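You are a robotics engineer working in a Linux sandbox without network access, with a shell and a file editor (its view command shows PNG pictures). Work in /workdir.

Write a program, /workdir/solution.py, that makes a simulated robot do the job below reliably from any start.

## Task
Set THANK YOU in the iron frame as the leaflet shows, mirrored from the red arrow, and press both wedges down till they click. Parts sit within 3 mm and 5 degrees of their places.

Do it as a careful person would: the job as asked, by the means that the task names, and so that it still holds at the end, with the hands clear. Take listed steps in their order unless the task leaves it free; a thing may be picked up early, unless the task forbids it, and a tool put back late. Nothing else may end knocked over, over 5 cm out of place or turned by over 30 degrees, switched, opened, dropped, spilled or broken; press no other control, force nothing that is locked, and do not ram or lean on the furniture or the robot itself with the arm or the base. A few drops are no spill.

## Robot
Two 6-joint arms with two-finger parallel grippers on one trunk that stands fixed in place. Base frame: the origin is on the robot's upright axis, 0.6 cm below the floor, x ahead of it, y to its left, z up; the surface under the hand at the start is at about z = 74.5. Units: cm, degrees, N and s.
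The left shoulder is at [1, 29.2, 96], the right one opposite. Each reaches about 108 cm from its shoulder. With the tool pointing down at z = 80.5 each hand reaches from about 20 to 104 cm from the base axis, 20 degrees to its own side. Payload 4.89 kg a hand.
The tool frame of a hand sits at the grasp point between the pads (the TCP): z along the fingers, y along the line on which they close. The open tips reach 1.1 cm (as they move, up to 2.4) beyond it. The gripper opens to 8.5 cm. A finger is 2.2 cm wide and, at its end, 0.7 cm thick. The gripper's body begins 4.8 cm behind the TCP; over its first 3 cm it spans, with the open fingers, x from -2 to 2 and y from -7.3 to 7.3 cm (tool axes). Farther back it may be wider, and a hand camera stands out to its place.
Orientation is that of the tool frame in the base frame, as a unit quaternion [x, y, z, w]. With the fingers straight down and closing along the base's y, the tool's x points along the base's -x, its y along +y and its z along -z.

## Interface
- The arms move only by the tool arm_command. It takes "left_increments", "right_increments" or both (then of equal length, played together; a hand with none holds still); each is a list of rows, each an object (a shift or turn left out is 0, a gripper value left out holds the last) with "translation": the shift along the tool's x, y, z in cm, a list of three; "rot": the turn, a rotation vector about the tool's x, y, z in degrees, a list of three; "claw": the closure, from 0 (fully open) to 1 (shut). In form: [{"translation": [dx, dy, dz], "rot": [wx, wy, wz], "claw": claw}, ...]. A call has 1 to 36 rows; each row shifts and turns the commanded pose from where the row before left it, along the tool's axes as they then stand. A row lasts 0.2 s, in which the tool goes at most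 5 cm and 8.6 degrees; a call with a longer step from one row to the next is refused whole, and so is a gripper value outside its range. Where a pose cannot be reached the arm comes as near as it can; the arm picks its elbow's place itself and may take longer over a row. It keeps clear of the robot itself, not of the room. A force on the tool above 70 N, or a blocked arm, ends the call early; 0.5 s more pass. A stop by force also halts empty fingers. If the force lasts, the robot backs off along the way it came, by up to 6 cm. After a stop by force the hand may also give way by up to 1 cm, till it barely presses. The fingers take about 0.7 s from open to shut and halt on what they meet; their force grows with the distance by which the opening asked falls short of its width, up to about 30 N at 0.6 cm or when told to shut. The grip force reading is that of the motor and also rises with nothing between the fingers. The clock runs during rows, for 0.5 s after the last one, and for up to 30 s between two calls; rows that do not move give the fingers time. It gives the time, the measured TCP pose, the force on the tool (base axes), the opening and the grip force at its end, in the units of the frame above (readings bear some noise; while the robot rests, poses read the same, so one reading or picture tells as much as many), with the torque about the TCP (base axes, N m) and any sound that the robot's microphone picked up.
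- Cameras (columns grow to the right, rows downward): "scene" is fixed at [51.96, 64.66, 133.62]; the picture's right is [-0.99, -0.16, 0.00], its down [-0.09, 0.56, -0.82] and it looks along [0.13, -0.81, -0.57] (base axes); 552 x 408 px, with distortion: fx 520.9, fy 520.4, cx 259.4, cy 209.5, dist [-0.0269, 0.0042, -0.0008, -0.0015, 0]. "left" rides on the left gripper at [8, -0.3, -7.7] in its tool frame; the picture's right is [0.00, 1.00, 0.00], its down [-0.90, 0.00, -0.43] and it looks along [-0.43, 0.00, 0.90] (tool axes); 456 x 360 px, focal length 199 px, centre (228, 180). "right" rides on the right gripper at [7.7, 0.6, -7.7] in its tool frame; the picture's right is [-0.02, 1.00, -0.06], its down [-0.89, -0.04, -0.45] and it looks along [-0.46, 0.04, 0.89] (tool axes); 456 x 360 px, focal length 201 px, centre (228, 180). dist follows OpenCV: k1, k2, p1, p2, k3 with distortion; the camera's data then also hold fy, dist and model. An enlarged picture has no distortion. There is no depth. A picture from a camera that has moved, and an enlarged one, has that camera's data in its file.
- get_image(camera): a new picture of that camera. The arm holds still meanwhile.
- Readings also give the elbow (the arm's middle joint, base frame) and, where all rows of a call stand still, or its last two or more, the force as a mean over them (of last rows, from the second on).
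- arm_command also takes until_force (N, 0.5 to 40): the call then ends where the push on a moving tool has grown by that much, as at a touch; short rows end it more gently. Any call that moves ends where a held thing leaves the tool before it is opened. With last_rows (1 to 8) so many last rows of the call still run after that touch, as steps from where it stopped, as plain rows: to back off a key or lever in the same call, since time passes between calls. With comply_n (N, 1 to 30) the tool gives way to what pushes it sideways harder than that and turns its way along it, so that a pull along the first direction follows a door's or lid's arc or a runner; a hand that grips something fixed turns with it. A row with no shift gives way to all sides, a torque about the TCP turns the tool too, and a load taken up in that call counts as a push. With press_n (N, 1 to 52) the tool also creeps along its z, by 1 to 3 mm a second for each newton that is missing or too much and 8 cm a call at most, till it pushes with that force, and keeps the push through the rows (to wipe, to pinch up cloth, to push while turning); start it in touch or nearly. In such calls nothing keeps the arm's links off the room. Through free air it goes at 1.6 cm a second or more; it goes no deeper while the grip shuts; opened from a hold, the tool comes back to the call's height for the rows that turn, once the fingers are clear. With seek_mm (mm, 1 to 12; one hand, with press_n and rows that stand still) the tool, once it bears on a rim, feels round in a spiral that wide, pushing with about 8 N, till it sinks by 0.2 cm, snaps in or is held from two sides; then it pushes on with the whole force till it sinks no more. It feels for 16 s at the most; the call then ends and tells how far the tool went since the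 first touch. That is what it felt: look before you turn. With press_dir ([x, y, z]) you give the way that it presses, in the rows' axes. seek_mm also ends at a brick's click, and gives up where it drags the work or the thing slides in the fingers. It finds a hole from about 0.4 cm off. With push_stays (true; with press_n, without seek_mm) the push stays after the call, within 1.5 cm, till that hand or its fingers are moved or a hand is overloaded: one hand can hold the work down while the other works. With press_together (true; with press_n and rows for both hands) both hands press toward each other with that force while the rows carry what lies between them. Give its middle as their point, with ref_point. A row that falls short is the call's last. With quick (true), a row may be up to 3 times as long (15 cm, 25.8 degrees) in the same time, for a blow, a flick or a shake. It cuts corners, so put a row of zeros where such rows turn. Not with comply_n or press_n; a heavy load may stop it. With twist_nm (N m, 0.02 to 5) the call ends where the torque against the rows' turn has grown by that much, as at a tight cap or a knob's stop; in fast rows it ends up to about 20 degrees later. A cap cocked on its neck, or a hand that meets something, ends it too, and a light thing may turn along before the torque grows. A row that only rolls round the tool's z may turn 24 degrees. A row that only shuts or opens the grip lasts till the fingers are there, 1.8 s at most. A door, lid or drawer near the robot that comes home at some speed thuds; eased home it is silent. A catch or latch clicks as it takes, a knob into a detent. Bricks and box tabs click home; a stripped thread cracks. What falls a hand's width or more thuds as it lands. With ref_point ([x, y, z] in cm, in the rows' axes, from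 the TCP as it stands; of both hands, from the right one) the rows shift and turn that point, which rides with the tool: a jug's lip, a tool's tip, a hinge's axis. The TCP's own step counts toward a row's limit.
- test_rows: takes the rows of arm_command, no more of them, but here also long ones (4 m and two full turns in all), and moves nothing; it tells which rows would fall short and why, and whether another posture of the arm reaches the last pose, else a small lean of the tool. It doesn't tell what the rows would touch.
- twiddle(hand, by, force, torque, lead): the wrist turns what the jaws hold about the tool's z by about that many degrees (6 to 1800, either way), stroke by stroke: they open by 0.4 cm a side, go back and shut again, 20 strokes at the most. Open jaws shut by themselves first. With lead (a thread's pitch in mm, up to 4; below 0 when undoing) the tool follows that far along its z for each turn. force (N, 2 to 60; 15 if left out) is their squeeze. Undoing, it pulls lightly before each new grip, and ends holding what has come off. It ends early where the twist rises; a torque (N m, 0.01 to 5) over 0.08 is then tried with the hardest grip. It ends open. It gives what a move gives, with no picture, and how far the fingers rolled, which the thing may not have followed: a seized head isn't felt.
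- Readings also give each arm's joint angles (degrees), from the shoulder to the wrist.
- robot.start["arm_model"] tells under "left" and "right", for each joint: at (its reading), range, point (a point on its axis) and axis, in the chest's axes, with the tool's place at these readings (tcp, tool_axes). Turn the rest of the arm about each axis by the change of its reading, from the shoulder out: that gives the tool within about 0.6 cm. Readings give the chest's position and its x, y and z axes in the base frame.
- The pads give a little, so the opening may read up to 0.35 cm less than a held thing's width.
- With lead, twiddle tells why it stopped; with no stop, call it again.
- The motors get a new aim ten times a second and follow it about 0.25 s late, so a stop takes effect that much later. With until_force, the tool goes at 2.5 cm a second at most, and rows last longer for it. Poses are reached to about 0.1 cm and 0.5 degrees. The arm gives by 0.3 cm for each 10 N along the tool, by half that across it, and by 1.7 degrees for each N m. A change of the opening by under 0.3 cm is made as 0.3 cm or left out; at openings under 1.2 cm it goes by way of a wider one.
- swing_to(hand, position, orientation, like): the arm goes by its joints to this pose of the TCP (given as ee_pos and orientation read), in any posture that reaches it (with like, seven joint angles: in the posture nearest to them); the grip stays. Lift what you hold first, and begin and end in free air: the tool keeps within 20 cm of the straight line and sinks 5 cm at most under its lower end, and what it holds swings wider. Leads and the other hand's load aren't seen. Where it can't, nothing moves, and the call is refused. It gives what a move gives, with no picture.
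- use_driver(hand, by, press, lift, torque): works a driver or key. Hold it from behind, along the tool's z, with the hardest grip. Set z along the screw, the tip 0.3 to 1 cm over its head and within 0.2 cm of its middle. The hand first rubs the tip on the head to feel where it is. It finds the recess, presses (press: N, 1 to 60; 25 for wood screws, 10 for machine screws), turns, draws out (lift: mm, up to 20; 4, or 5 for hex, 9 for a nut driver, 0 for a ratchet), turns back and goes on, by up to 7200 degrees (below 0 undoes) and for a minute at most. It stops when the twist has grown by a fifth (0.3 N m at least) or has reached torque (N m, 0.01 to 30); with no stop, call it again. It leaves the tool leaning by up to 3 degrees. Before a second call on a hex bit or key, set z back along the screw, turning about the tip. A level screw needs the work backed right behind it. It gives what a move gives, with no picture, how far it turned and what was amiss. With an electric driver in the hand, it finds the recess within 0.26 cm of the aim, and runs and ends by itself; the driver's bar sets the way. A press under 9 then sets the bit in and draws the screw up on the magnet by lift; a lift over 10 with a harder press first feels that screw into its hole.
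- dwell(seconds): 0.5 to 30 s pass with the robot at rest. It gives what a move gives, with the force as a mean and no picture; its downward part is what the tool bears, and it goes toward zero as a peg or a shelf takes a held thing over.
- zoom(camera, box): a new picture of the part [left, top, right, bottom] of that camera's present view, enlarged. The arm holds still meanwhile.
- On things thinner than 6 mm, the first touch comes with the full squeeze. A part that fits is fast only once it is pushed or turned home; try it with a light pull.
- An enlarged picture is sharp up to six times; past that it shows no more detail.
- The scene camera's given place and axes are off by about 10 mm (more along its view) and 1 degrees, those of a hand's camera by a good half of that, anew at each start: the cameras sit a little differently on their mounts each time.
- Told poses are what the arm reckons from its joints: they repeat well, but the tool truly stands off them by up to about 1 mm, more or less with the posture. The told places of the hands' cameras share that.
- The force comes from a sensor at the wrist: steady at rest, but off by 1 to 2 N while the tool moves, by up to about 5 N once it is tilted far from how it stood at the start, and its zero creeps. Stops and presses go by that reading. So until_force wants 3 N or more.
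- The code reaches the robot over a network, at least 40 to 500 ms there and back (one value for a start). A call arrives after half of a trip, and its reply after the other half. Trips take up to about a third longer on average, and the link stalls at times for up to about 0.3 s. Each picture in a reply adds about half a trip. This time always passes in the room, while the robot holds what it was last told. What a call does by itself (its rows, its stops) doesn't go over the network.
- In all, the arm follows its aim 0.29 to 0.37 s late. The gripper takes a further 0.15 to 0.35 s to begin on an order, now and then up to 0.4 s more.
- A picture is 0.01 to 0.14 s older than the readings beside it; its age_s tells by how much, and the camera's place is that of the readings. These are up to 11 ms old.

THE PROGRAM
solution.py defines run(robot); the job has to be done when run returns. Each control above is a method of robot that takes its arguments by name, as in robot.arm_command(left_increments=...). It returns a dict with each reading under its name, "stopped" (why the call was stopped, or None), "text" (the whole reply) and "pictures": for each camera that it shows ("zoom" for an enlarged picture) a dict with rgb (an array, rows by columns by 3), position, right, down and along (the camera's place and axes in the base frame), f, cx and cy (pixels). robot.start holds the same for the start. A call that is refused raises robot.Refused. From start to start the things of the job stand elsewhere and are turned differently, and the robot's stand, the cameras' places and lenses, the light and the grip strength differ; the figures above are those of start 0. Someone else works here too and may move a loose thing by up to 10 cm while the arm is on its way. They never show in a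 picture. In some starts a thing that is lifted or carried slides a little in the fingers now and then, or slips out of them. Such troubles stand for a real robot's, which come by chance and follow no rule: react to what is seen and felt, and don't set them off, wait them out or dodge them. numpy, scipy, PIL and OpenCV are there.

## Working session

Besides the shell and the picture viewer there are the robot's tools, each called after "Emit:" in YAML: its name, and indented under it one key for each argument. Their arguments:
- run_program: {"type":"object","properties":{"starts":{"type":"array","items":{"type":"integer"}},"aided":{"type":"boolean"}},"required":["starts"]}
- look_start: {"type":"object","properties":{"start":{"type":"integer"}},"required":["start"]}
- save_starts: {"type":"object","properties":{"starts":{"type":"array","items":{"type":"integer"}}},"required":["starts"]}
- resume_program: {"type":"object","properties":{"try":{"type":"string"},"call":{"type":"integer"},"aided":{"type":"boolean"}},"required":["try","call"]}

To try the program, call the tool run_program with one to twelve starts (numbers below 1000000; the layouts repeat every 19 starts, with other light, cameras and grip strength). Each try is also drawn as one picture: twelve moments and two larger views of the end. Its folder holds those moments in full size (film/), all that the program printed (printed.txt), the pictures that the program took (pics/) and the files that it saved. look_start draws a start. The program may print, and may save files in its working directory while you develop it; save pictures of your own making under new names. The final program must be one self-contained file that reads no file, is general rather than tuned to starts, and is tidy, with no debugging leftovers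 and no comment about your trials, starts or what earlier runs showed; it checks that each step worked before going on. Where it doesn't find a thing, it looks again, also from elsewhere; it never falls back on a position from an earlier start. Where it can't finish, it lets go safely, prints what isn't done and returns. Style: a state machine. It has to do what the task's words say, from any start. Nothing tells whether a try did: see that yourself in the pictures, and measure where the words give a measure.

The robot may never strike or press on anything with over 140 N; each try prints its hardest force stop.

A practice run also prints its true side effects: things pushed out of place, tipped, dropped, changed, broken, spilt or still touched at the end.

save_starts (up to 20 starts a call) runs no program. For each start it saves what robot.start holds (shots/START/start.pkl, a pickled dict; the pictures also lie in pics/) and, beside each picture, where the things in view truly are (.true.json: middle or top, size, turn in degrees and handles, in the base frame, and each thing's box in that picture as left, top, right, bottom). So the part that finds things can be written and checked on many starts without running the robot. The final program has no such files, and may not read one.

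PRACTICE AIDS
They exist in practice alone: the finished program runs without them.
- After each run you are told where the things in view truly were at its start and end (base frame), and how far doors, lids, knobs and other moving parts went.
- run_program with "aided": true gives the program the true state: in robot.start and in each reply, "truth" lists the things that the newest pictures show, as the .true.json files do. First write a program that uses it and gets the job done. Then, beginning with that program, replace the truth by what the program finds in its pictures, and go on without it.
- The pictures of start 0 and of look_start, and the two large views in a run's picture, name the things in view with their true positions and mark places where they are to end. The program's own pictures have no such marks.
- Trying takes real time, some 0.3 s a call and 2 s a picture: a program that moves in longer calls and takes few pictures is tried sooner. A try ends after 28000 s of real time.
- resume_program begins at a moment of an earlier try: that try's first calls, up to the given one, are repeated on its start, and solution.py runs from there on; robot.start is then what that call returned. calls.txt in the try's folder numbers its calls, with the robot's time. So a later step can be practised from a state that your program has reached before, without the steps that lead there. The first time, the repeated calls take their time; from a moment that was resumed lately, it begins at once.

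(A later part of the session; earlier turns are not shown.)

```bash
cd /workdir; cat dev/src/3_scene.py dev/src/4_arm.py
```

```text
# ------------------------------------------------------------------------------------------------
# Finding the board, the leaflet and the parts

BOARD_THICKNESS = 0.78
LEAFLET_LEAN = 30.0
LEAST_SLOPE, EDGE_SLOPE, STEEP_SLOPE = 6.0, 20.0, 45.0  # of a part that lies across an edge or leans on it
UPRIGHT = (np.eye(4),)
SIDEWAYS = (turn(y=90), turn(y=-90), turn(x=90), turn(x=-90))
TOPPLED = SIDEWAYS + (turn(x=180),)
SAME_PLACE = 1.0  # the middles of two parts are never nearer than this
GOOD_MATCH, FAIR_MATCH, CLEAR_LEAD = 0.12, 0.22, 0.025  # in terms of `mismatch`


def mosaic(views, plane, half, density):
    """The mean of the views' layers on a rectangle, and a view that looks squarely at it."""
    flats = [view.facing(plane, half, density) for view in views]
    seen = np.array([flat.seen for flat in flats])
    layers = (np.array([flat.layers for flat in flats]) * seen[..., None]).sum(axis=0)
    flats[0].seen = seen.max(axis=0)
    return layers / np.maximum(seen.sum(axis=0, dtype=np.float32), 1)[..., None], flats[0]


def find_board(views, frame):
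    """The green rectangle that the frame lies on."""
    plane = frame.pose @ shift(-UP * FRAME_HEIGHT * frame.scale)
    layers, flat = mosaic(views, plane, (60.0, 35.0), 4.0)
    iron = ndimage.binary_dilation(frame.paint(flat), iterations=8)
    patches, _ = ndimage.label(ndimage.binary_opening((layers[..., GREEN] > 0.5) | iron, iterations=4))
    pixels = np.argwhere((patches == np.median(patches[iron])) & ~iron)[:, ::-1]
    if len(pixels) < np.count_nonzero(iron):
        return None
    points = flat.at_level(pixels, plane[2, 3])
    _, _, yaw = cv2.minAreaRect(points[:, :2].astype(np.float32))
    axes = turn(z=bearing(plane[:3, 0]) + (yaw - bearing(plane[:3, 0]) + 45.0) % 90.0 - 45.0)
    low, high = np.percentile(carry(inverse(axes), points), (0.1, 99.9), axis=0)
    low, high = low - (0.15, 0.15, BOARD_THICKNESS), high + (0.15, 0.15, 0.0)
    return Box(axes @ shift((low + high) / 2), (high - low) / 2)


def find_leaflet(views, board):
    """The card that leans behind the board: the plane on which two views agree about its print."""
    half, density = (40.0, 15.0), 2.0

    def card(distance, yaw, lean):
        return (board.pose @ shift([0.0, board.half[1] + distance, -board.half[2]]) @ turn(z=yaw)
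                @ turn(x=90.0 - lean) @ shift([0.0, half[1], 0.0]))

    def shared_print(place):
        flats = [view.facing(card(*place), half, density) for view in views]
        both = cv2.erode(flats[0].seen * flats[1].seen, np.ones((5, 5)))
        first, second = (ndimage.gaussian_laplace(flat.layers[..., LIGHT], 1.2) * both for flat in flats)
        return first * second / (1e-6 + np.sqrt((first ** 2).sum() * (second ** 2).sum()))

    place = max(itertools.product(range(-6, 20), range(-24, 25, 3), [LEAFLET_LEAN]),
                key=lambda place: shared_print(place).sum())
    place = minimize(lambda place: -shared_print(place).sum(), place, method="Nelder-Mead",
                     options={"initial_simplex": place + np.eye(4, 3), "xatol": 0.05}).x
    shares = np.cumsum(shared_print(place).sum(axis=0))
    if shares[-1] < 0.6:
        return None
    left, right = (np.argmax(shares > share * shares[-1]) / density - half[0] for share in (0.03, 0.97))
    return Box(card(*place) @ shift([(left + right) / 2, 0.0, -4.0]),
               np.array([(right - left) / 2 + 3.0, half[1] + 0.5, 4.0]))


def grounds(board, frame, point, angles):
    """The planes that a part near this point may rest on: table, board, frame, or a slope between them."""
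    planes = []
    for box in (frame.box(), board):
        local = carry(inverse(box.pose), point)
        beyond = np.abs(local[:2]) - box.half[:2]
        middle = box.pose @ shift([local[0], local[1], 0.0])
        slopes = [np.eye(3)[axis] * np.sign(local[axis]) for axis in range(2) if -1.0 < beyond[axis] and beyond.max() < 3.0]
        if beyond.max() < 0.8:
            planes.append(middle @ shift(UP * box.half[2]))
            if box is not board:
                planes += [middle @ shift(UP * (box.half[2] + z * frame.scale)) for z in (-CHANNEL_DEPTH, INK_Z)]
                middle = middle @ shift(UP * 0.4)
                slopes = np.vstack([np.eye(3)[:2], -np.eye(3)[:2]])
        planes += [middle @ turn(*np.cross(UP, outward) * angle) for outward in slopes for angle in angles]
        if beyond.max() < -0.8:
            return planes
    return planes + [middle @ shift(-UP * board.half[2])]


def resting(kind, scale, face):
    """The pose of a part that rests on the plane z = 0, turned by `face`."""
    return shift(-UP * Part(kind, face, scale).box().bottom()) @ face


def resting_guesses(kinds, faces, planes, scale):
    for kind, face, plane in itertools.product(kinds, faces, planes):
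        pose = resting(kind, scale, face)
        for yaw in range(0, 180 if kind in SYMMETRIC else 360, 15):
            yield Part(kind, plane @ turn(z=yaw) @ pose, scale)


def match_parts(views, point, guesses):
    """Each guess slid to where it matches the views best; the best ones first."""
    density, size, reach = 6.0, 4.0, 2.0
    pairs, matches = [], []
    for view in views:
        flat = view.facing(shift(point), (size + reach,) * 2, density)
        yellow, green = flat.layers[..., YELLOW], flat.layers[..., GREEN]
        plain = 1 - yellow - green
        evidence = cv2.merge([yellow - 1.3 * green - plain, 0.45 * plain - 0.6 * yellow - 1.1 * green])
        pairs.append((evidence * flat.seen[..., None], view.facing(shift(point), (size,) * 2, density)))
    for guess in guesses:
        scores = 0.0
        for evidence, small in pairs:
            stencil = np.float32(guess.paint(small, relief=False)[..., None] == (WOOD, INK))
            scores += cv2.matchTemplate(evidence, stencil, cv2.TM_CCORR)
        _, score, _, (column, row) = cv2.minMaxLoc(scores)
        offset = [column / density - reach, reach - row / density, 0.0]
        matches.append((score, guess.moved(shift(offset) @ guess.pose)))
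    return [part for _, part in sorted(matches, key=lambda match: -match[0])]


def widened(image, pixels):
    return cv2.dilate(image, np.ones((2 * int(pixels) + 1,) * 2))


def mismatch(part, view):
    """How badly the part explains the view: the share of wrong pixels, and some for edges not found."""
    part = fit(part, [view], NEAR_REACHES, NEARBY_POSE)
    labels = part.paint(view)
    shown = np.count_nonzero(labels * view.seen)
    if shown <= 0.3 * np.count_nonzero(labels):
        return 1.0
    rim = widened(labels, 0.25 * view.density(part.position)) > 0
    yellow, green, light, _ = cv2.split(view.layers)
    lit = np.clip((light - light[labels > 0].max() + 1.5) / 0.4, 0, 1)  # dark ink may mirror the green board
    wrong = np.choose(labels, [np.maximum(2 * yellow - 1, 0) * rim, np.maximum(1 - 2 * yellow, green),
                               np.maximum(yellow, green * lit)])
    return (wrong * view.seen).sum() / shown + 0.15 * (1 - part.quality)


def distinct(parts, angle):
    """Those of the parts that differ from all before them in kind or by more than this angle."""
    kept = []
    for part in parts:
        if all(part.kind != other.kind or part.angle_to(other.pose) > angle for other in kept):
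            kept.append(part)
            yield part


def fit_resting(part, views, reaches):
    """Fits a part that lies somewhere; one that is about level is taken to be quite level."""
    size = ANY_SIZE * (part.kind in SPARES)
    if length(part.slope()) > LEAST_SLOPE:
        part = fit(part, views, reaches, ANY_POSE + size)
    if length(part.slope()) <= LEAST_SLOPE:
        part = fit(part.levelled(), views, reaches, RESTING_POSE + size)
    return part


class Spots:
    """A map of what looks like parts within a rectangle."""
    DENSITY = 4.0

    def __init__(self, views, area, board, frame):
        self.area = area
        layers, flat = mosaic(views, area.pose, area.half[:2] + 6.0, self.DENSITY)
        self.seen = flat.seen > 0
        rows, columns = np.indices(self.seen.shape)
        self.points = flat.at_level(np.column_stack([columns.ravel(), rows.ravel()]), area.pose[2, 3])
        self.points = self.points.reshape(*rows.shape, 3)
        by_frame = frame.box().plan_distance(self.points) < 2.0
        open_board = (board.plan_distance(self.points) < -2.0) & ~by_frame
        warmth = layers[..., WARMTH][tuple(ndimage.distance_transform_edt(~self.seen, return_indices=True)[1])]
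        by_edge = np.abs(carry(inverse(board.pose), self.points)) > board.half - 2.0
        ground = np.maximum(*(ndimage.median_filter(warmth, size) * by_edge[..., axis]
                              for axis, size in enumerate(((81, 1), (1, 81)))))
        warm = np.clip((warmth - np.maximum(ground, 0.0) - 0.06) / 0.1, 0, 1) * (ground < 0.15)
        wood = ndimage.grey_closing(np.where(by_frame, np.maximum(2 * layers[..., YELLOW] - 1, 0), warm), size=7)
        self.cover = ndimage.white_tophat(np.where(open_board, 1 - layers[..., GREEN], wood) * self.seen, size=40)
        self.strength = ndimage.gaussian_filter(self.cover, 0.8 * self.DENSITY)
        self.taken = self.strength > np.where(by_frame, 0.1, 0.3)

    def lacks(self, part):
        """Whether the map shows that nothing is where this part was."""
        near = (length((self.points - part.position)[..., :2]) < 0.6) & self.seen
        return self.area.plan_distance(part.position) < 0 and near.any() and not self.taken[near].any()

    def middles(self):
        peaks = (self.strength == ndimage.maximum_filter(self.strength, size=15)) & self.taken
        points = self.points.reshape(-1, 3)
        return [np.average(points, axis=0, weights=self.cover.ravel() * (length(points - peak) < 2.5))
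                for peak in self.points[peaks] if self.area.plan_distance(peak) < 0]


class Scene:
    """What is known about the things on the table."""

    def __init__(self):
        self.frame = self.board = self.leaflet = None
        self.loose = []
        self.filled = []  # the slots whose parts are in place
        self.blanks = []  # spots away from the board that only looked like parts

    def others(self, part=None):
        """All known parts, save the one that is where `part` is."""
        parts = self.loose + [self.frame.seat(slot) for slot in self.filled]
        return [other for other in parts if part is None or length(other.position - part.position) > SAME_PLACE]

    def missing(self):
        """The kinds of the kit's parts whose places are not known."""
        return Counter([*SPARES, *(slot.kind for slot in SLOTS)]) - Counter(part.kind for part in self.others())

    def forget(self, part):
        self.loose = [other for other in self.loose if length(other.position - part.position) > SAME_PLACE]

    def is_seated(self, part, slot, proud=0.0):
        """Whether the part sits in the slot, or stands in it at most `proud` too high."""
        seat = self.frame.seat(slot)
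        x, y, z = carry(inverse(seat.pose), part.position)
        return (part.kind == slot.kind and abs(x) < 0.3 and abs(y) < 0.2 and -0.3 < z < 0.25 + proud
                and part.angle_to(seat.pose) < 5.0 + 8.0 * proud)

    def isolated(self, view, part, others):
        """The view without the other parts, save where this one hides them, and without its sunken foot."""
        distance = length(part.position - view.position)
        nearer = [length(other.position - view.position) < distance for other in others]
        bodies = [other.box().corners() for other in others]
        alone, whole = view.without(bodies), part.paint(view) > 0
        alone.seen |= view.without(itertools.compress(bodies, nearer)).seen & whole
        if self.frame.box().plan_distance(part.position) < 0:
            upper = np.maximum(part.box().corners(), (-np.inf, -np.inf, self.frame.position[2] + 0.2))
            beside = view.without([upper]).seen
            alone.seen &= 1 - (beside & widened(beside & whole, 0.3 * view.density(part.position)))
        return alone

    def rate(self, guess, views, others, reaches=FAR_REACHES):
        """The guess fitted to the views, and its mismatch."""
        part = fit_resting(guess, [self.isolated(view, guess, others) for view in views], reaches)
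        return part, np.mean([mismatch(part, self.isolated(view, part, others)) for view in views])

    def confirm(self, known, views):
        """The part as the views show it, if it is still about where it was thought to be; else None."""
        part, wrong = self.rate(known, views, self.others(known))
        still = length(part.position - known.position) < SAME_PLACE and part.angle_to(known.pose) < 8.0
        return part if wrong < FAIR_MATCH and still else None

    def recognise(self, views, point, guesses):
        """The new part that fits the views best, its mismatch, and its lead over the next different guess."""
        others = self.others()
        beside = [other.box().corners() for other in others if other.position[2] > point[2] - 2.0]
        bare = [view.without(beside) for view in views]
        free = (guess for guess in match_parts(bare, point, guesses)
                if all(other.box().distance(guess.position) > 0.2 for other in others))
        rated = dict(self.rate(guess, views, others, FAR_REACHES[:-2]) for guess in itertools.islice(distinct(free, 19.0), 14))
        best, rival, *_ = *distinct(sorted(rated, key=rated.get), 35.0), None, None
        return best, rated.get(best, 1.0), rated.get(rival, 1.0) - rated.get(best, 1.0)
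# ------------------------------------------------------------------------------------------------
# The arms

FULL_GAP, EMPTY_GAP = 8.5, 1.0
GIVE = np.array([0.012, 0.012, 0.04])  # of the arm, per newton
HAND_DOWN = turn(y=180)


class Setback(Exception):
    """A step did not work; the state machine gets the hand clear and tries again."""


class OutOfReach(Setback):
    """The hand fell short of a pose in free air."""


def hand_pose(position, yaw, pitch=0.0):
    """Fingers down, camera looking toward `yaw`; a positive pitch makes it look more steeply."""
    return shift(position) @ turn(z=yaw) @ HAND_DOWN @ turn(y=pitch)


def tip_reach(gap):
    """How far the fingertips reach beyond the TCP at this opening."""
    return np.interp(gap, (0.0, 1.7, 3.4, 4.25, 5.4, 6.45, 7.5, 8.5), (2.38, 2.39, 2.28, 2.18, 1.99, 1.76, 1.45, 1.07))


def finger_bodies(gap):
    """Convex sets of points, in the tool's axes, that cover the pads, the fingers and the palm."""
    tip, inner = tip_reach(gap), gap / 2

    def section(half_width, near, far, z):
        return [(x, y, z) for x in (-half_width, half_width) for y in (near, far)]

    finger = [section(1.15, inner + 0.02, inner + 0.8, tip) + section(1.15, inner + 0.02, inner + 0.8, tip - 3.8),
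              section(0.85, inner + 0.5, inner + 1.4, tip - 0.6) + section(1.0, inner + 0.5, inner + 1.9, tip - 3.8),
              section(1.7, inner, inner + 3.9, tip - 4.2) + section(2.1, 0.7, inner + 4.5, -5.5)]
    bodies = [np.array(points) * (1, side, 1) for points in finger for side in (1, -1)]
    return bodies + [np.array(section(2.1, -4.0, 4.0, -4.8) + section(2.1, -4.0, 4.0, -7.0))]


class Arm:
    """One arm with its gripper and its camera."""

    def __init__(self, robot, side):
        self.robot, self.side = robot, side
        self.read(robot.start)
        self.aim, self.claw = self.tool, 0.0
        self.clicks = []    # where the hand was whenever a click was heard
        self.failures = []  # tool poses that did not work, each with the radius within which it warns
        picture = robot.start["pictures"][side]
        self.lens = picture["f"], np.array([picture["cx"], picture["cy"]]), np.array(picture["rgb"].shape[1::-1])
        self.mount = inverse(self.tool) @ self.told_pose(picture)
        self.offset = np.eye(4)
        self.white = np.ones(3)
        model = robot.start["arm_model"][side]
        points, axis = np.array(model["point"]), np.array(model["axis"][1])
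        self.base = points[0] + robot.start["chest position"]
        links = np.diff(points[[1, 3, 4]], axis=0)
        self.upper_arm, self.forearm = length(links - np.outer(links @ axis, axis))
        self.side_step = (points[6] - points[0]) @ axis
        self.wrist_link = abs((points[6] - points[4]) @ model["axis"][5])
        self.hand_length = abs((model["tcp"] - points[4]) @ model["axis"][6])
        aside = self.base + carry(turn(z=30.0 * np.sign(self.base[1])), [38.0, 0.0, 12.0])
        self.rest = hand_pose(aside, self.heading(aside))

    def read(self, reply):
        self.tool = shift(reply[self.side + "_ee_pos"])
        self.tool[:3, :3] = Rotation.from_quat(reply[self.side + "_orientation"]).as_matrix()
        self.gap = reply[self.side + "_finger_gap"]
        self.force = np.array(reply[self.side + "_wrist_force"])

    @property
    def position(self):
        return self.tool[:3, 3]

    def heading(self, point):
        """The direction in which the arm stretches when its wrist is over this point."""
        away = (np.asarray(point) - self.base)[..., :2]
        sideways = np.arcsin(np.clip(self.side_step / length(away), -1.0, 1.0))
        return bearing(away.T) - np.degrees(sideways)

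    def posture(self, tools):
        """For an array of tool poses: the reach to spare (below 0: out of reach), and both wrist joints."""
        along = tools[:, :3, 2]
        wrist = tools[:, :3, 3] - self.hand_length * along
        heading = np.radians(self.heading(wrist))
        across = np.column_stack([-np.sin(heading), np.cos(heading), np.zeros(len(tools))])
        link = unit(np.cross(along, across))
        joint = wrist - self.wrist_link * link - self.side_step * across
        roll = np.degrees(np.arccos(np.clip(-(tools[:, :3, 0] * link).sum(axis=1), -1.0, 1.0)))
        spare = np.min([self.upper_arm + self.forearm - 0.5 - length(joint - self.base),
                        length((wrist - self.base)[:, :2]) - 26.0,
                        (167.0 - roll) / 2,
                        50.0 * (0.95 - np.abs((along * across).sum(axis=1)))], axis=0)
        return spare, wrist, joint

    def resting_bulk(self):
        """Boxes round the shoulder and the hand while the arm rests."""
        return [Box(placed(self.rest, self.base), np.array([14.0, 24.0, 50.0])),
                Box(self.rest @ shift([3.0, 0.0, -17.0]), np.array([11.0, 10.0, 20.0]))]

    def failures_near(self, tools):
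        """For an array of tool poses: how often about the same pose did not work."""
        return sum((length(tools[:, :3, 3] - pose[:3, 3]) < radius)
                   & (length(tools[:, :3, :3] - pose[:3, :3]).max(axis=1) < 0.35) for pose, radius in self.failures)

    def path(self, start, goal, step):
        """Poses along a straight line, gentle at both ends, turning the way that the wrist allows."""
        def split(pose):
            axis = np.cross(-UP, pose[:3, 2])
            lean = unit(axis) * np.degrees(np.arctan2(length(axis), -pose[2, 2]))
            heading = self.heading(pose[:3, 3])
            yaw = heading + wrapped(bearing((turn(*-lean) @ pose @ HAND_DOWN)[:3, 0]) - heading)
            return np.concatenate([pose[:3, 3], lean, [yaw]])

        first = split(start)
        change = split(goal) - first
        steps = max(length(change[:3]) / step, (length(change[3:6]) + abs(change[6])) / 8.3)
        shares = np.ones(max(1, int(np.ceil(steps))))
        if steps > 1:
            shares = np.concatenate([[0.5], shares[1:], [0.5]])
        states = first + np.outer(np.cumsum(shares) / shares.sum(), change)
        return [shift(state[:3]) @ turn(*state[3:6]) @ turn(z=state[6]) @ HAND_DOWN for state in states]

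    def command(self, poses, claw=None, **options):
        """One call that leads the commanded pose through `poses`; tells why it stopped early, if it did."""
        rows = []
        for before, after in zip([self.aim] + poses, poses):
            change = inverse(before) @ after
            rows.append({"translation": change[:3, 3].round(4).tolist(), "rot": turn_vector(change).round(4).tolist()})
        if claw is not None:
            rows[0]["claw"] = self.claw = claw
        try:
            reply = self.robot.arm_command(**{self.side + "_increments": rows}, **options)
        except self.robot.Refused as refusal:
            raise Setback(f"a move was refused: {refusal}")
        self.read(reply)
        if any(sound in str(reply.get("heard")) for sound in ("snap", "click")):
            self.clicks.append(self.position)
        if not reply["stopped"]:
            self.aim = poses[-1]
        elif "row's line" in reply["stopped"]:
            way = unit(poses[-1][:3, 3] - self.aim[:3, 3])
            self.aim = shift(way * (way @ (self.position - self.aim[:3, 3]))) @ self.aim
        else:
            self.aim = self.tool
        return reply["stopped"]

    def move(self, *goals, step=4.5, gap=None):
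        """Goes through free air by way of the goals, and makes sure that it arrived."""
        claw = None if gap is None else float(np.clip(1 - gap / FULL_GAP, 0.0, 1.0))
        for _ in range(3):
            poses = [self.aim]
            for goal in goals:
                poses += self.path(poses[-1], goal, step)
            poses = poses[1:] + [goals[-1]]
            for first in range(0, len(poses), 36):
                if stopped := self.command(poses[first:first + 36], claw):
                    raise Setback(stopped)
            error = inverse(self.tool) @ goals[-1]
            if length(error[:3, 3]) < 0.3 and length(turn_vector(error)) < 1.2:
                return
            self.aim, goals = self.tool, goals[-1:]
        self.failures.append((goals[-1], 7.0))
        raise OutOfReach(f"the {self.side} hand does not get to its pose")

    def settle(self, goal):
        """Trims the commanded pose until the measured one is at the goal, above all across the pads."""
        for _ in range(5):
            miss, error = goal[:3, 3] - self.position, goal @ inverse(self.tool)
            if abs(miss @ goal[:3, 1]) < 0.02 and length(miss) < 0.12 and length(turn_vector(error)) < 0.4:
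                return
            self.command([placed(error @ self.aim, self.aim[:3, 3] + miss)] * 2)

    def feel(self, way, force, step=0.15):
        """Shifts the hand by `way` until it touches something; tells whether it did."""
        count = int(np.clip(np.ceil(length(way) / step), 1, 36))
        poses = [shift(way * (index + 1) / count) @ self.aim for index in range(count)]
        return bool(self.command(poses, until_force=force))

    def seek(self, force):
        """Bears down on a rim and feels round on it for the opening."""
        self.command([self.aim] * 2, press_n=force, seek_mm=3, press_dir=(-self.aim[2, :3]).round(4).tolist())
        self.aim = self.tool

    def push(self, force):
        """Leads the commanded pose on until the hand bears straight down with about this force."""
        if stopped := self.command([shift((self.force - UP * force) * GIVE) @ self.aim] * 6):
            raise Setback(stopped)

    def open_to(self, gap):
        self.command([self.aim], claw=float(np.clip(1 - gap / FULL_GAP, 0.0, 1.0)))

    @staticmethod
    def told_pose(picture):
        pose = shift(picture["position"])
        axes = np.column_stack([picture["right"], picture["down"], picture["along"]])
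        pose[:3, :3] = Rotation.from_matrix(axes).as_matrix()
        return pose

    def within_reach(self, tool):
        """The pose, shifted toward or away from the shoulder as far as the arm needs."""
        inward = np.append(unit((self.base - tool[:3, 3])[:2]), 0.0)
        tools = np.array([shift(inward * way) @ tool for way in sorted(range(-25, 40), key=abs)])
        return tools[np.argmax(self.posture(tools)[0] > 1.0)]

    def vantage(self, target, distance, yaw, pitch):
        """A tool pose from which the camera sees the target, clear of the fingers."""
        tool = hand_pose(np.zeros(3), yaw, pitch)
        return self.within_reach(placed(tool, target - carry(tool @ self.mount, unit(np.array([0, -0.12, 1])) * distance)))

    def look(self, box):
        """An enlarged picture of the part of the camera's view that holds the box."""
        f, centre, size = self.lens
        local = carry(inverse(self.tool @ self.mount @ self.offset), box.corners())
        pixels = f * local[:, :2] / np.maximum(local[:, 2:], 1.0) + centre
        low = np.clip(np.floor(pixels.min(axis=0)), 0, size - 24)
        high = np.clip(np.ceil(pixels.max(axis=0)), low + 24, size)
        try:
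            picture = self.robot.zoom(camera=self.side, box=[int(v) for v in (*low, *high)])["pictures"]["zoom"]
        except self.robot.Refused as refusal:
            raise Setback(f"a picture was refused: {refusal}")
        told = self.told_pose(picture)
        self.tool = told @ inverse(self.mount)
        rgb = cv2.GaussianBlur(picture["rgb"].astype(np.float32), (0, 0), 0.8)
        view = View(rgb, told @ self.offset, picture["f"], (picture["cx"] - 0.5, picture["cy"] - 0.5), self.white)
        return view.without(carry(self.tool, body) for body in finger_bodies(self.gap))
```

```bash
cd /workdir; cat dev/src/5_plan.py
```

```text
# ------------------------------------------------------------------------------------------------
# Planning

PICK_PLAY, RELEASE_PLAY = 1.0, 0.5  # how much wider than a part the fingers open
HOVER = 4.5                         # how far back from a grasp the hand stops to look
CARRY_HEIGHT = 4.8                  # of a carried part's lowest corner over the board
TIP_MARGIN = 0.18                   # between the fingertips and the frame
AMPLE_ROOM = 1.4                    # round the hand
FULL_DEPTH, MIDDLE_DEPTH, LEAST_DEPTH = (0.1, 0.0), (-0.2, 0.6), (-0.45, 2.0)  # tips past a part's middle, cost
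TYPEFACE_COST, REGRASP_COST, FAILURE_COST = 2.0, 3.0, 4.0
HAND_SPHERES = np.array([(0.0, 4.3, -4.3, 3.2), (0.0, -4.3, -4.3, 3.2), (0.0, 0.0, -9.0, 4.8), (0.0, 0.0, -13.5, 5.0),
                         (0.0, 0.0, -18.0, 5.2), (8.8, 0.0, -9.5, 4.0), (5.0, 0.0, -11.0, 3.5)])

Grasps = namedtuple("Grasps", "tools widths costs")  # the tool's poses in the part's axes
Plan = namedtuple("Plan", "cost arm part grasp width goal slot")  # with no slot, the goal is on the board


@lru_cache(maxsize=None)
def all_grasps(kind, scale):
    """Grasps across each pair of faces, from all round, more or less deep and off the middle."""
    size = 2 * scale * part_shape(kind).half
    ways = [(turn(z=yaw), size[int(yaw % 180 == 0)], 0.0) for yaw in range(0, 360, 90)]
    ways += [(shift(UP * (size[2] / 2 - scale)) @ turn(x=roll), size[2], TYPEFACE_COST) for roll in (90, -90)]
    entries = []
    for (axes, width, extra), pitch, (depth, cost), aside in itertools.product(
            ways, range(0, 360, 15), (FULL_DEPTH, MIDDLE_DEPTH, LEAST_DEPTH), (0.0, -0.55, 0.55)):
        tool = axes @ HAND_DOWN @ turn(y=pitch) @ shift([aside, 0.0, depth - tip_reach(width)])
        entries.append((tool, width, cost + extra + 0.5 * abs(aside)))
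    return Grasps(*map(np.array, zip(*entries)))


@lru_cache(maxsize=64)
def hand_spheres(gap, play):
    """Rows of (x, y, z, radius) in the tool's axes that cover the hand as it shuts by `play` to `gap`."""
    rows = []
    for back, half_width, thickness in ((0.0, 1.12, 0.75), (0.6, 0.85, 1.4), (1.2, 1.12, 0.8), (1.4, 0.85, 1.45),
                                        (2.4, 1.1, 1.6), (4.2, 1.7, 3.8)):
        for x, y in itertools.product(np.linspace(-1, 1, 5), np.linspace(0, 1, 4)):
            if abs(x) == 1 or y == 1:
                rows += [(x * half_width, side * (gap / 2 + y * (thickness + play / 2)), tip_reach(gap) - back, 0.0)
                         for side in (1, -1)]
    return np.vstack([rows, HAND_SPHERES])


def carry_all(poses, points):
    return points @ poses[:, :3, :3].transpose(0, 2, 1) + poses[:, None, :3, 3]


class Bench(Scene):
    """The scene, and the moves that are possible in it."""

    def __init__(self, arms):
        super().__init__()
        self.arms = arms

    def carried(self, part):
        """The pose of the part straight above where it is, at the height for carrying."""
        rise = self.board.top() + CARRY_HEIGHT - part.box().bottom()
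        return shift(UP * max(rise, 1.0)) @ part.pose

    def obstacles(self, arm, part=None, with_frame=True):
        table = Box(self.board.pose @ shift(-UP * (self.board.half[2] + 50.0)), np.array([200.0, 200.0, 50.0]))
        boxes = [table, self.board] + [other.box() for other in self.others(part)] + [self.frame.box()] * with_frame
        boxes.append(self.leaflet.grown(0.4))
        return boxes + [box for other in self.arms if other is not arm for box in other.resting_bulk()]

    @staticmethod
    def clearance(arm, tools, spheres, obstacles):
        """For each tool pose, the room between the hand or wrist and the obstacles; none if out of reach."""
        spare, wrist, joint = arm.posture(tools)
        points = np.concatenate([carry_all(tools, spheres[:, :3]), wrist[:, None], joint[:, None]], axis=1)
        radii = np.append(spheres[:, 3], (7.0, 7.0))
        middles = points.mean(axis=0)
        spreads, lows = length(points - middles).max(axis=0) + radii, points[..., 2].min(axis=0) - radii
        room = np.where(spare > 0, AMPLE_ROOM, 0.0)
        for box in obstacles:
            near = (box.distance(middles) < spreads + AMPLE_ROOM) & (lows < box.top() + AMPLE_ROOM)
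            if near.any():
                room = np.minimum(room, (box.distance(points[:, near]) - radii[near]).min(axis=1))
        return room

    def route(self, arm, goal, load=None):
        """Poses that lead the hand, with the part `load` in it, into free air and on to the goal; or None."""
        if self.leaflet is None:
            return [goal]
        spheres = hand_spheres(arm.gap, 0.0)
        if load:
            spheres = np.vstack([spheres, at_height(carry(inverse(arm.tool), load.box().corners()), 0.0)])

        def detour(rise):
            away = shift(rise * (UP - 0.4 * self.board.pose[:3, 1]))
            poses = [away @ arm.aim] + arm.path(away @ arm.aim, away @ goal, 3.0)[::-4][::-1]
            return [arm.within_reach(pose) for pose in poses] + [goal]

        for stations in itertools.chain([[goal]], map(detour, (5.0, 12.0, 24.0))):
            poses = [pose for leg in zip([arm.aim] + stations, stations) for pose in arm.path(*leg, 2.0)]
            rooms = self.clearance(arm, np.array([arm.aim] + poses), spheres, self.obstacles(arm))
            least = min(rooms[0], rooms[-1]) - 0.2
            if rooms.min() > least and rooms[np.argmax(rooms > 0):].min() > 0:
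                return stations
        return None

    def drop_heights(self, tools, width):
        """How far over its seat the part has to be let go so that the fingertips stay off the frame."""
        tips = np.array([[-1.1, 0.0, tip_reach(width)], [1.1, 0.0, tip_reach(width)]])
        return np.maximum(self.frame.position[2] + TIP_MARGIN - carry_all(tools, tips)[..., 2].min(axis=1), 0.0)

    def grasp_costs(self, part, pose, grasps, in_frame=False, margin=0.08):
        """For each arm and grasp, the cost of taking or leaving the part at this pose; infinite if impossible."""
        costs = np.full((len(self.arms), len(grasps.tools)), np.inf)
        tools = pose @ grasps.tools
        lean = np.degrees(np.arccos(np.clip(-tools[:, 2, 2], -1.0, 1.0)))
        for width in set(grasps.widths):
            chosen = np.flatnonzero((grasps.widths == width) & (lean < 62.0))
            base, low = grasps.costs[chosen] + (lean[chosen] / 30.0) ** 2, tools[chosen]
            if in_frame:
                drop = self.drop_heights(low, width)
                low[:, 2, 3] += drop
                fits = (drop < 0.62) & (lean[chosen] < 35.0) & (np.abs(grasps.tools[chosen, 1, 1]) > 0.9)
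                base += np.where(fits, 4.0 * drop ** 2 + (lean[chosen] / 20.0) ** 4, np.inf)
            if not np.isfinite(base).any():
                continue
            spheres = hand_spheres(width, RELEASE_PLAY if in_frame else PICK_PLAY)
            for index, arm in enumerate(self.arms):
                obstacles = self.obstacles(arm, part, with_frame=not in_frame)
                ways = (low, low @ shift(-UP * 1.5), low @ shift(-UP * HOVER), shift(UP * (CARRY_HEIGHT + 1.0)) @ low)
                room = np.min([self.clearance(arm, way, spheres, obstacles) for way in ways], axis=0)
                spare, _, joint = arm.posture(low)
                total = (base + 4.0 * np.maximum(0.55 - room, 0.0) + 0.3 * np.maximum(4.0 - spare, 0.0)
                         + length(joint - arm.base) / 60.0 + FAILURE_COST * arm.failures_near(low))
                costs[index, chosen] = np.where(room > margin, total, np.inf)
        return costs

    def free_spots(self, part):
        """A few places on the board with room to set the part down: near it, and within both arms' reach."""
        half = self.board.half
        points = carry(self.board.pose, [(x, y, half[2]) for x in np.arange(4.0 - half[0], half[0] - 4.0)
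                                         for y in np.arange(4.0 - half[1], half[1] - 4.0)])
        room = np.min([thing.box().plan_distance(points) for thing in self.others(part) + [self.frame]], axis=0)
        room -= length(part.box().half)
        points, cramp = points[room > 0.5], 8.0 * np.maximum(3.5 - room[room > 0.5], 0.0)
        spots = []
        for costs in (length(points - self.frame.position) + 0.5 * length(points - part.position),
                      2.0 * np.max([length(points - arm.base) for arm in self.arms], axis=0)) * 2:
            spots += [point for point in points[np.argsort(costs + cramp)]
                      if all(length(point - spot) > 7.0 for spot in spots)][:1]
        return spots

    def stops(self, part, faces, grasps):
        """Poses in which the part could be set down on the board, and the grasps' costs there."""
        poses, costs = [], [np.zeros((0, len(self.arms), len(grasps.tools)))]
        for (rank, spot), face, yaw in itertools.product(enumerate(self.free_spots(part)), faces, range(0, 360, 45)):
            poses.append(placed(self.frame.pose, spot) @ turn(z=yaw) @ resting(part.kind, part.scale, face))
            costs.append(self.grasp_costs(part, poses[-1], grasps)[None] + 0.1 * rank)
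        return poses, np.concatenate(costs)

    def plan(self, part, slot):
        """The first move on the cheapest way into the slot (with no slot: to any free place), or None."""
        grasps = all_grasps(part.kind, part.scale)
        start = self.grasp_costs(part, part.pose, grasps)
        if slot:
            poses = self.frame.seat(slot).twins()
            costs = np.array([self.grasp_costs(part, pose, grasps, in_frame=True) for pose in poses])
        else:
            poses, costs = self.stops(part, UPRIGHT if tilt(part.pose) < 45.0 else UPRIGHT + TOPPLED, grasps)
        useful = grasps.costs == MIDDLE_DEPTH[1]
        for row in (*start, *costs.min(axis=0, initial=np.inf), *(start + costs).min(axis=0, initial=np.inf)):
            useful[np.argsort(row)[:12]] = True
        grasps, start, costs = Grasps(*(field[useful] for field in grasps)), start[:, useful], costs[..., useful]
        ends = len(poses)
        for faces, enough in ((UPRIGHT, 2.0 * REGRASP_COST), (SIDEWAYS, np.inf), (None, np.inf)):
            remaining = np.where(np.arange(len(poses)) < ends, 0.0, np.inf)
            for _ in range(3):
                onward = (costs + remaining[:, None, None]).min(axis=0)
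                remaining[ends:] = REGRASP_COST + (costs[ends:] + onward).min(axis=(1, 2))
            totals = start + costs + remaining[:, None, None]
            if totals.min(initial=np.inf) < enough or faces is None or np.isinf(start).all():
                break
            more_poses, more_costs = self.stops(part, faces, grasps)
            poses, costs = poses + more_poses, np.concatenate([costs, more_costs])
        if np.isinf(totals).all():
            return None
        goal, arm, grasp = np.unravel_index(totals.argmin(), totals.shape)
        return Plan(totals.min(), self.arms[arm], part, grasps.tools[grasp], grasps.widths[grasp], poses[goal],
                    slot if goal < ends else None)

    def next_move(self, parts, slot):
        """A move that clears the slot, brings one of the parts nearer to it, or makes room to take one; or None."""
        def nearness(other, thing):
            return thing.box().distance(other.world(other.shape.edges.points)).min()

        in_the_way = [other for other in self.loose if nearness(other, self.frame.seat(slot)) < 0.8]
        strangers = [other for other in in_the_way if other not in parts]
        movers = strangers or in_the_way or parts
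        neighbours = [other for other in self.loose
                      if other not in movers and other.kind not in SPARES and nearness(other, movers[0]) < 3.0]
        for options in ((self.plan(part, None if strangers else slot) for part in movers),
                        (self.plan(part, None) for part in neighbours),
                        (self.plan_by_edges(part) for part in movers)):
            if plans := list(filter(None, options)):
                return min(plans, key=lambda plan: plan.cost)
        return None

    def plan_by_edges(self, part):
        """A move to the board that takes a part that is stuck aslant as though it lay level; or None."""
        level = part.levelled()
        slant = inverse(level.pose) @ part.pose
        sag = shift(UP * (level.box().bottom() - part.box().bottom()))
        plan = self.plan(level, None)
        return plan and plan._replace(part=part, grasp=inverse(slant) @ plan.grasp, goal=sag @ plan.goal @ slant)

    def plan_set_down(self, plan):
        """The plan changed to end on the board, for a part that is already in the hand; or None."""
        as_it_hangs = placed(HAND_DOWN @ inverse(plan.grasp), np.zeros(3))
        for faces in (UPRIGHT + TOPPLED, [as_it_hangs]):
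            poses, costs = self.stops(plan.part, faces, only(plan))
            costs = costs[:, self.arms.index(plan.arm), 0]
            if np.isfinite(costs).any():
                return plan._replace(goal=poses[costs.argmin()], slot=None)
        return None


def only(plan):
    return Grasps(plan.grasp[None], np.array([plan.width]), np.zeros(1))
```

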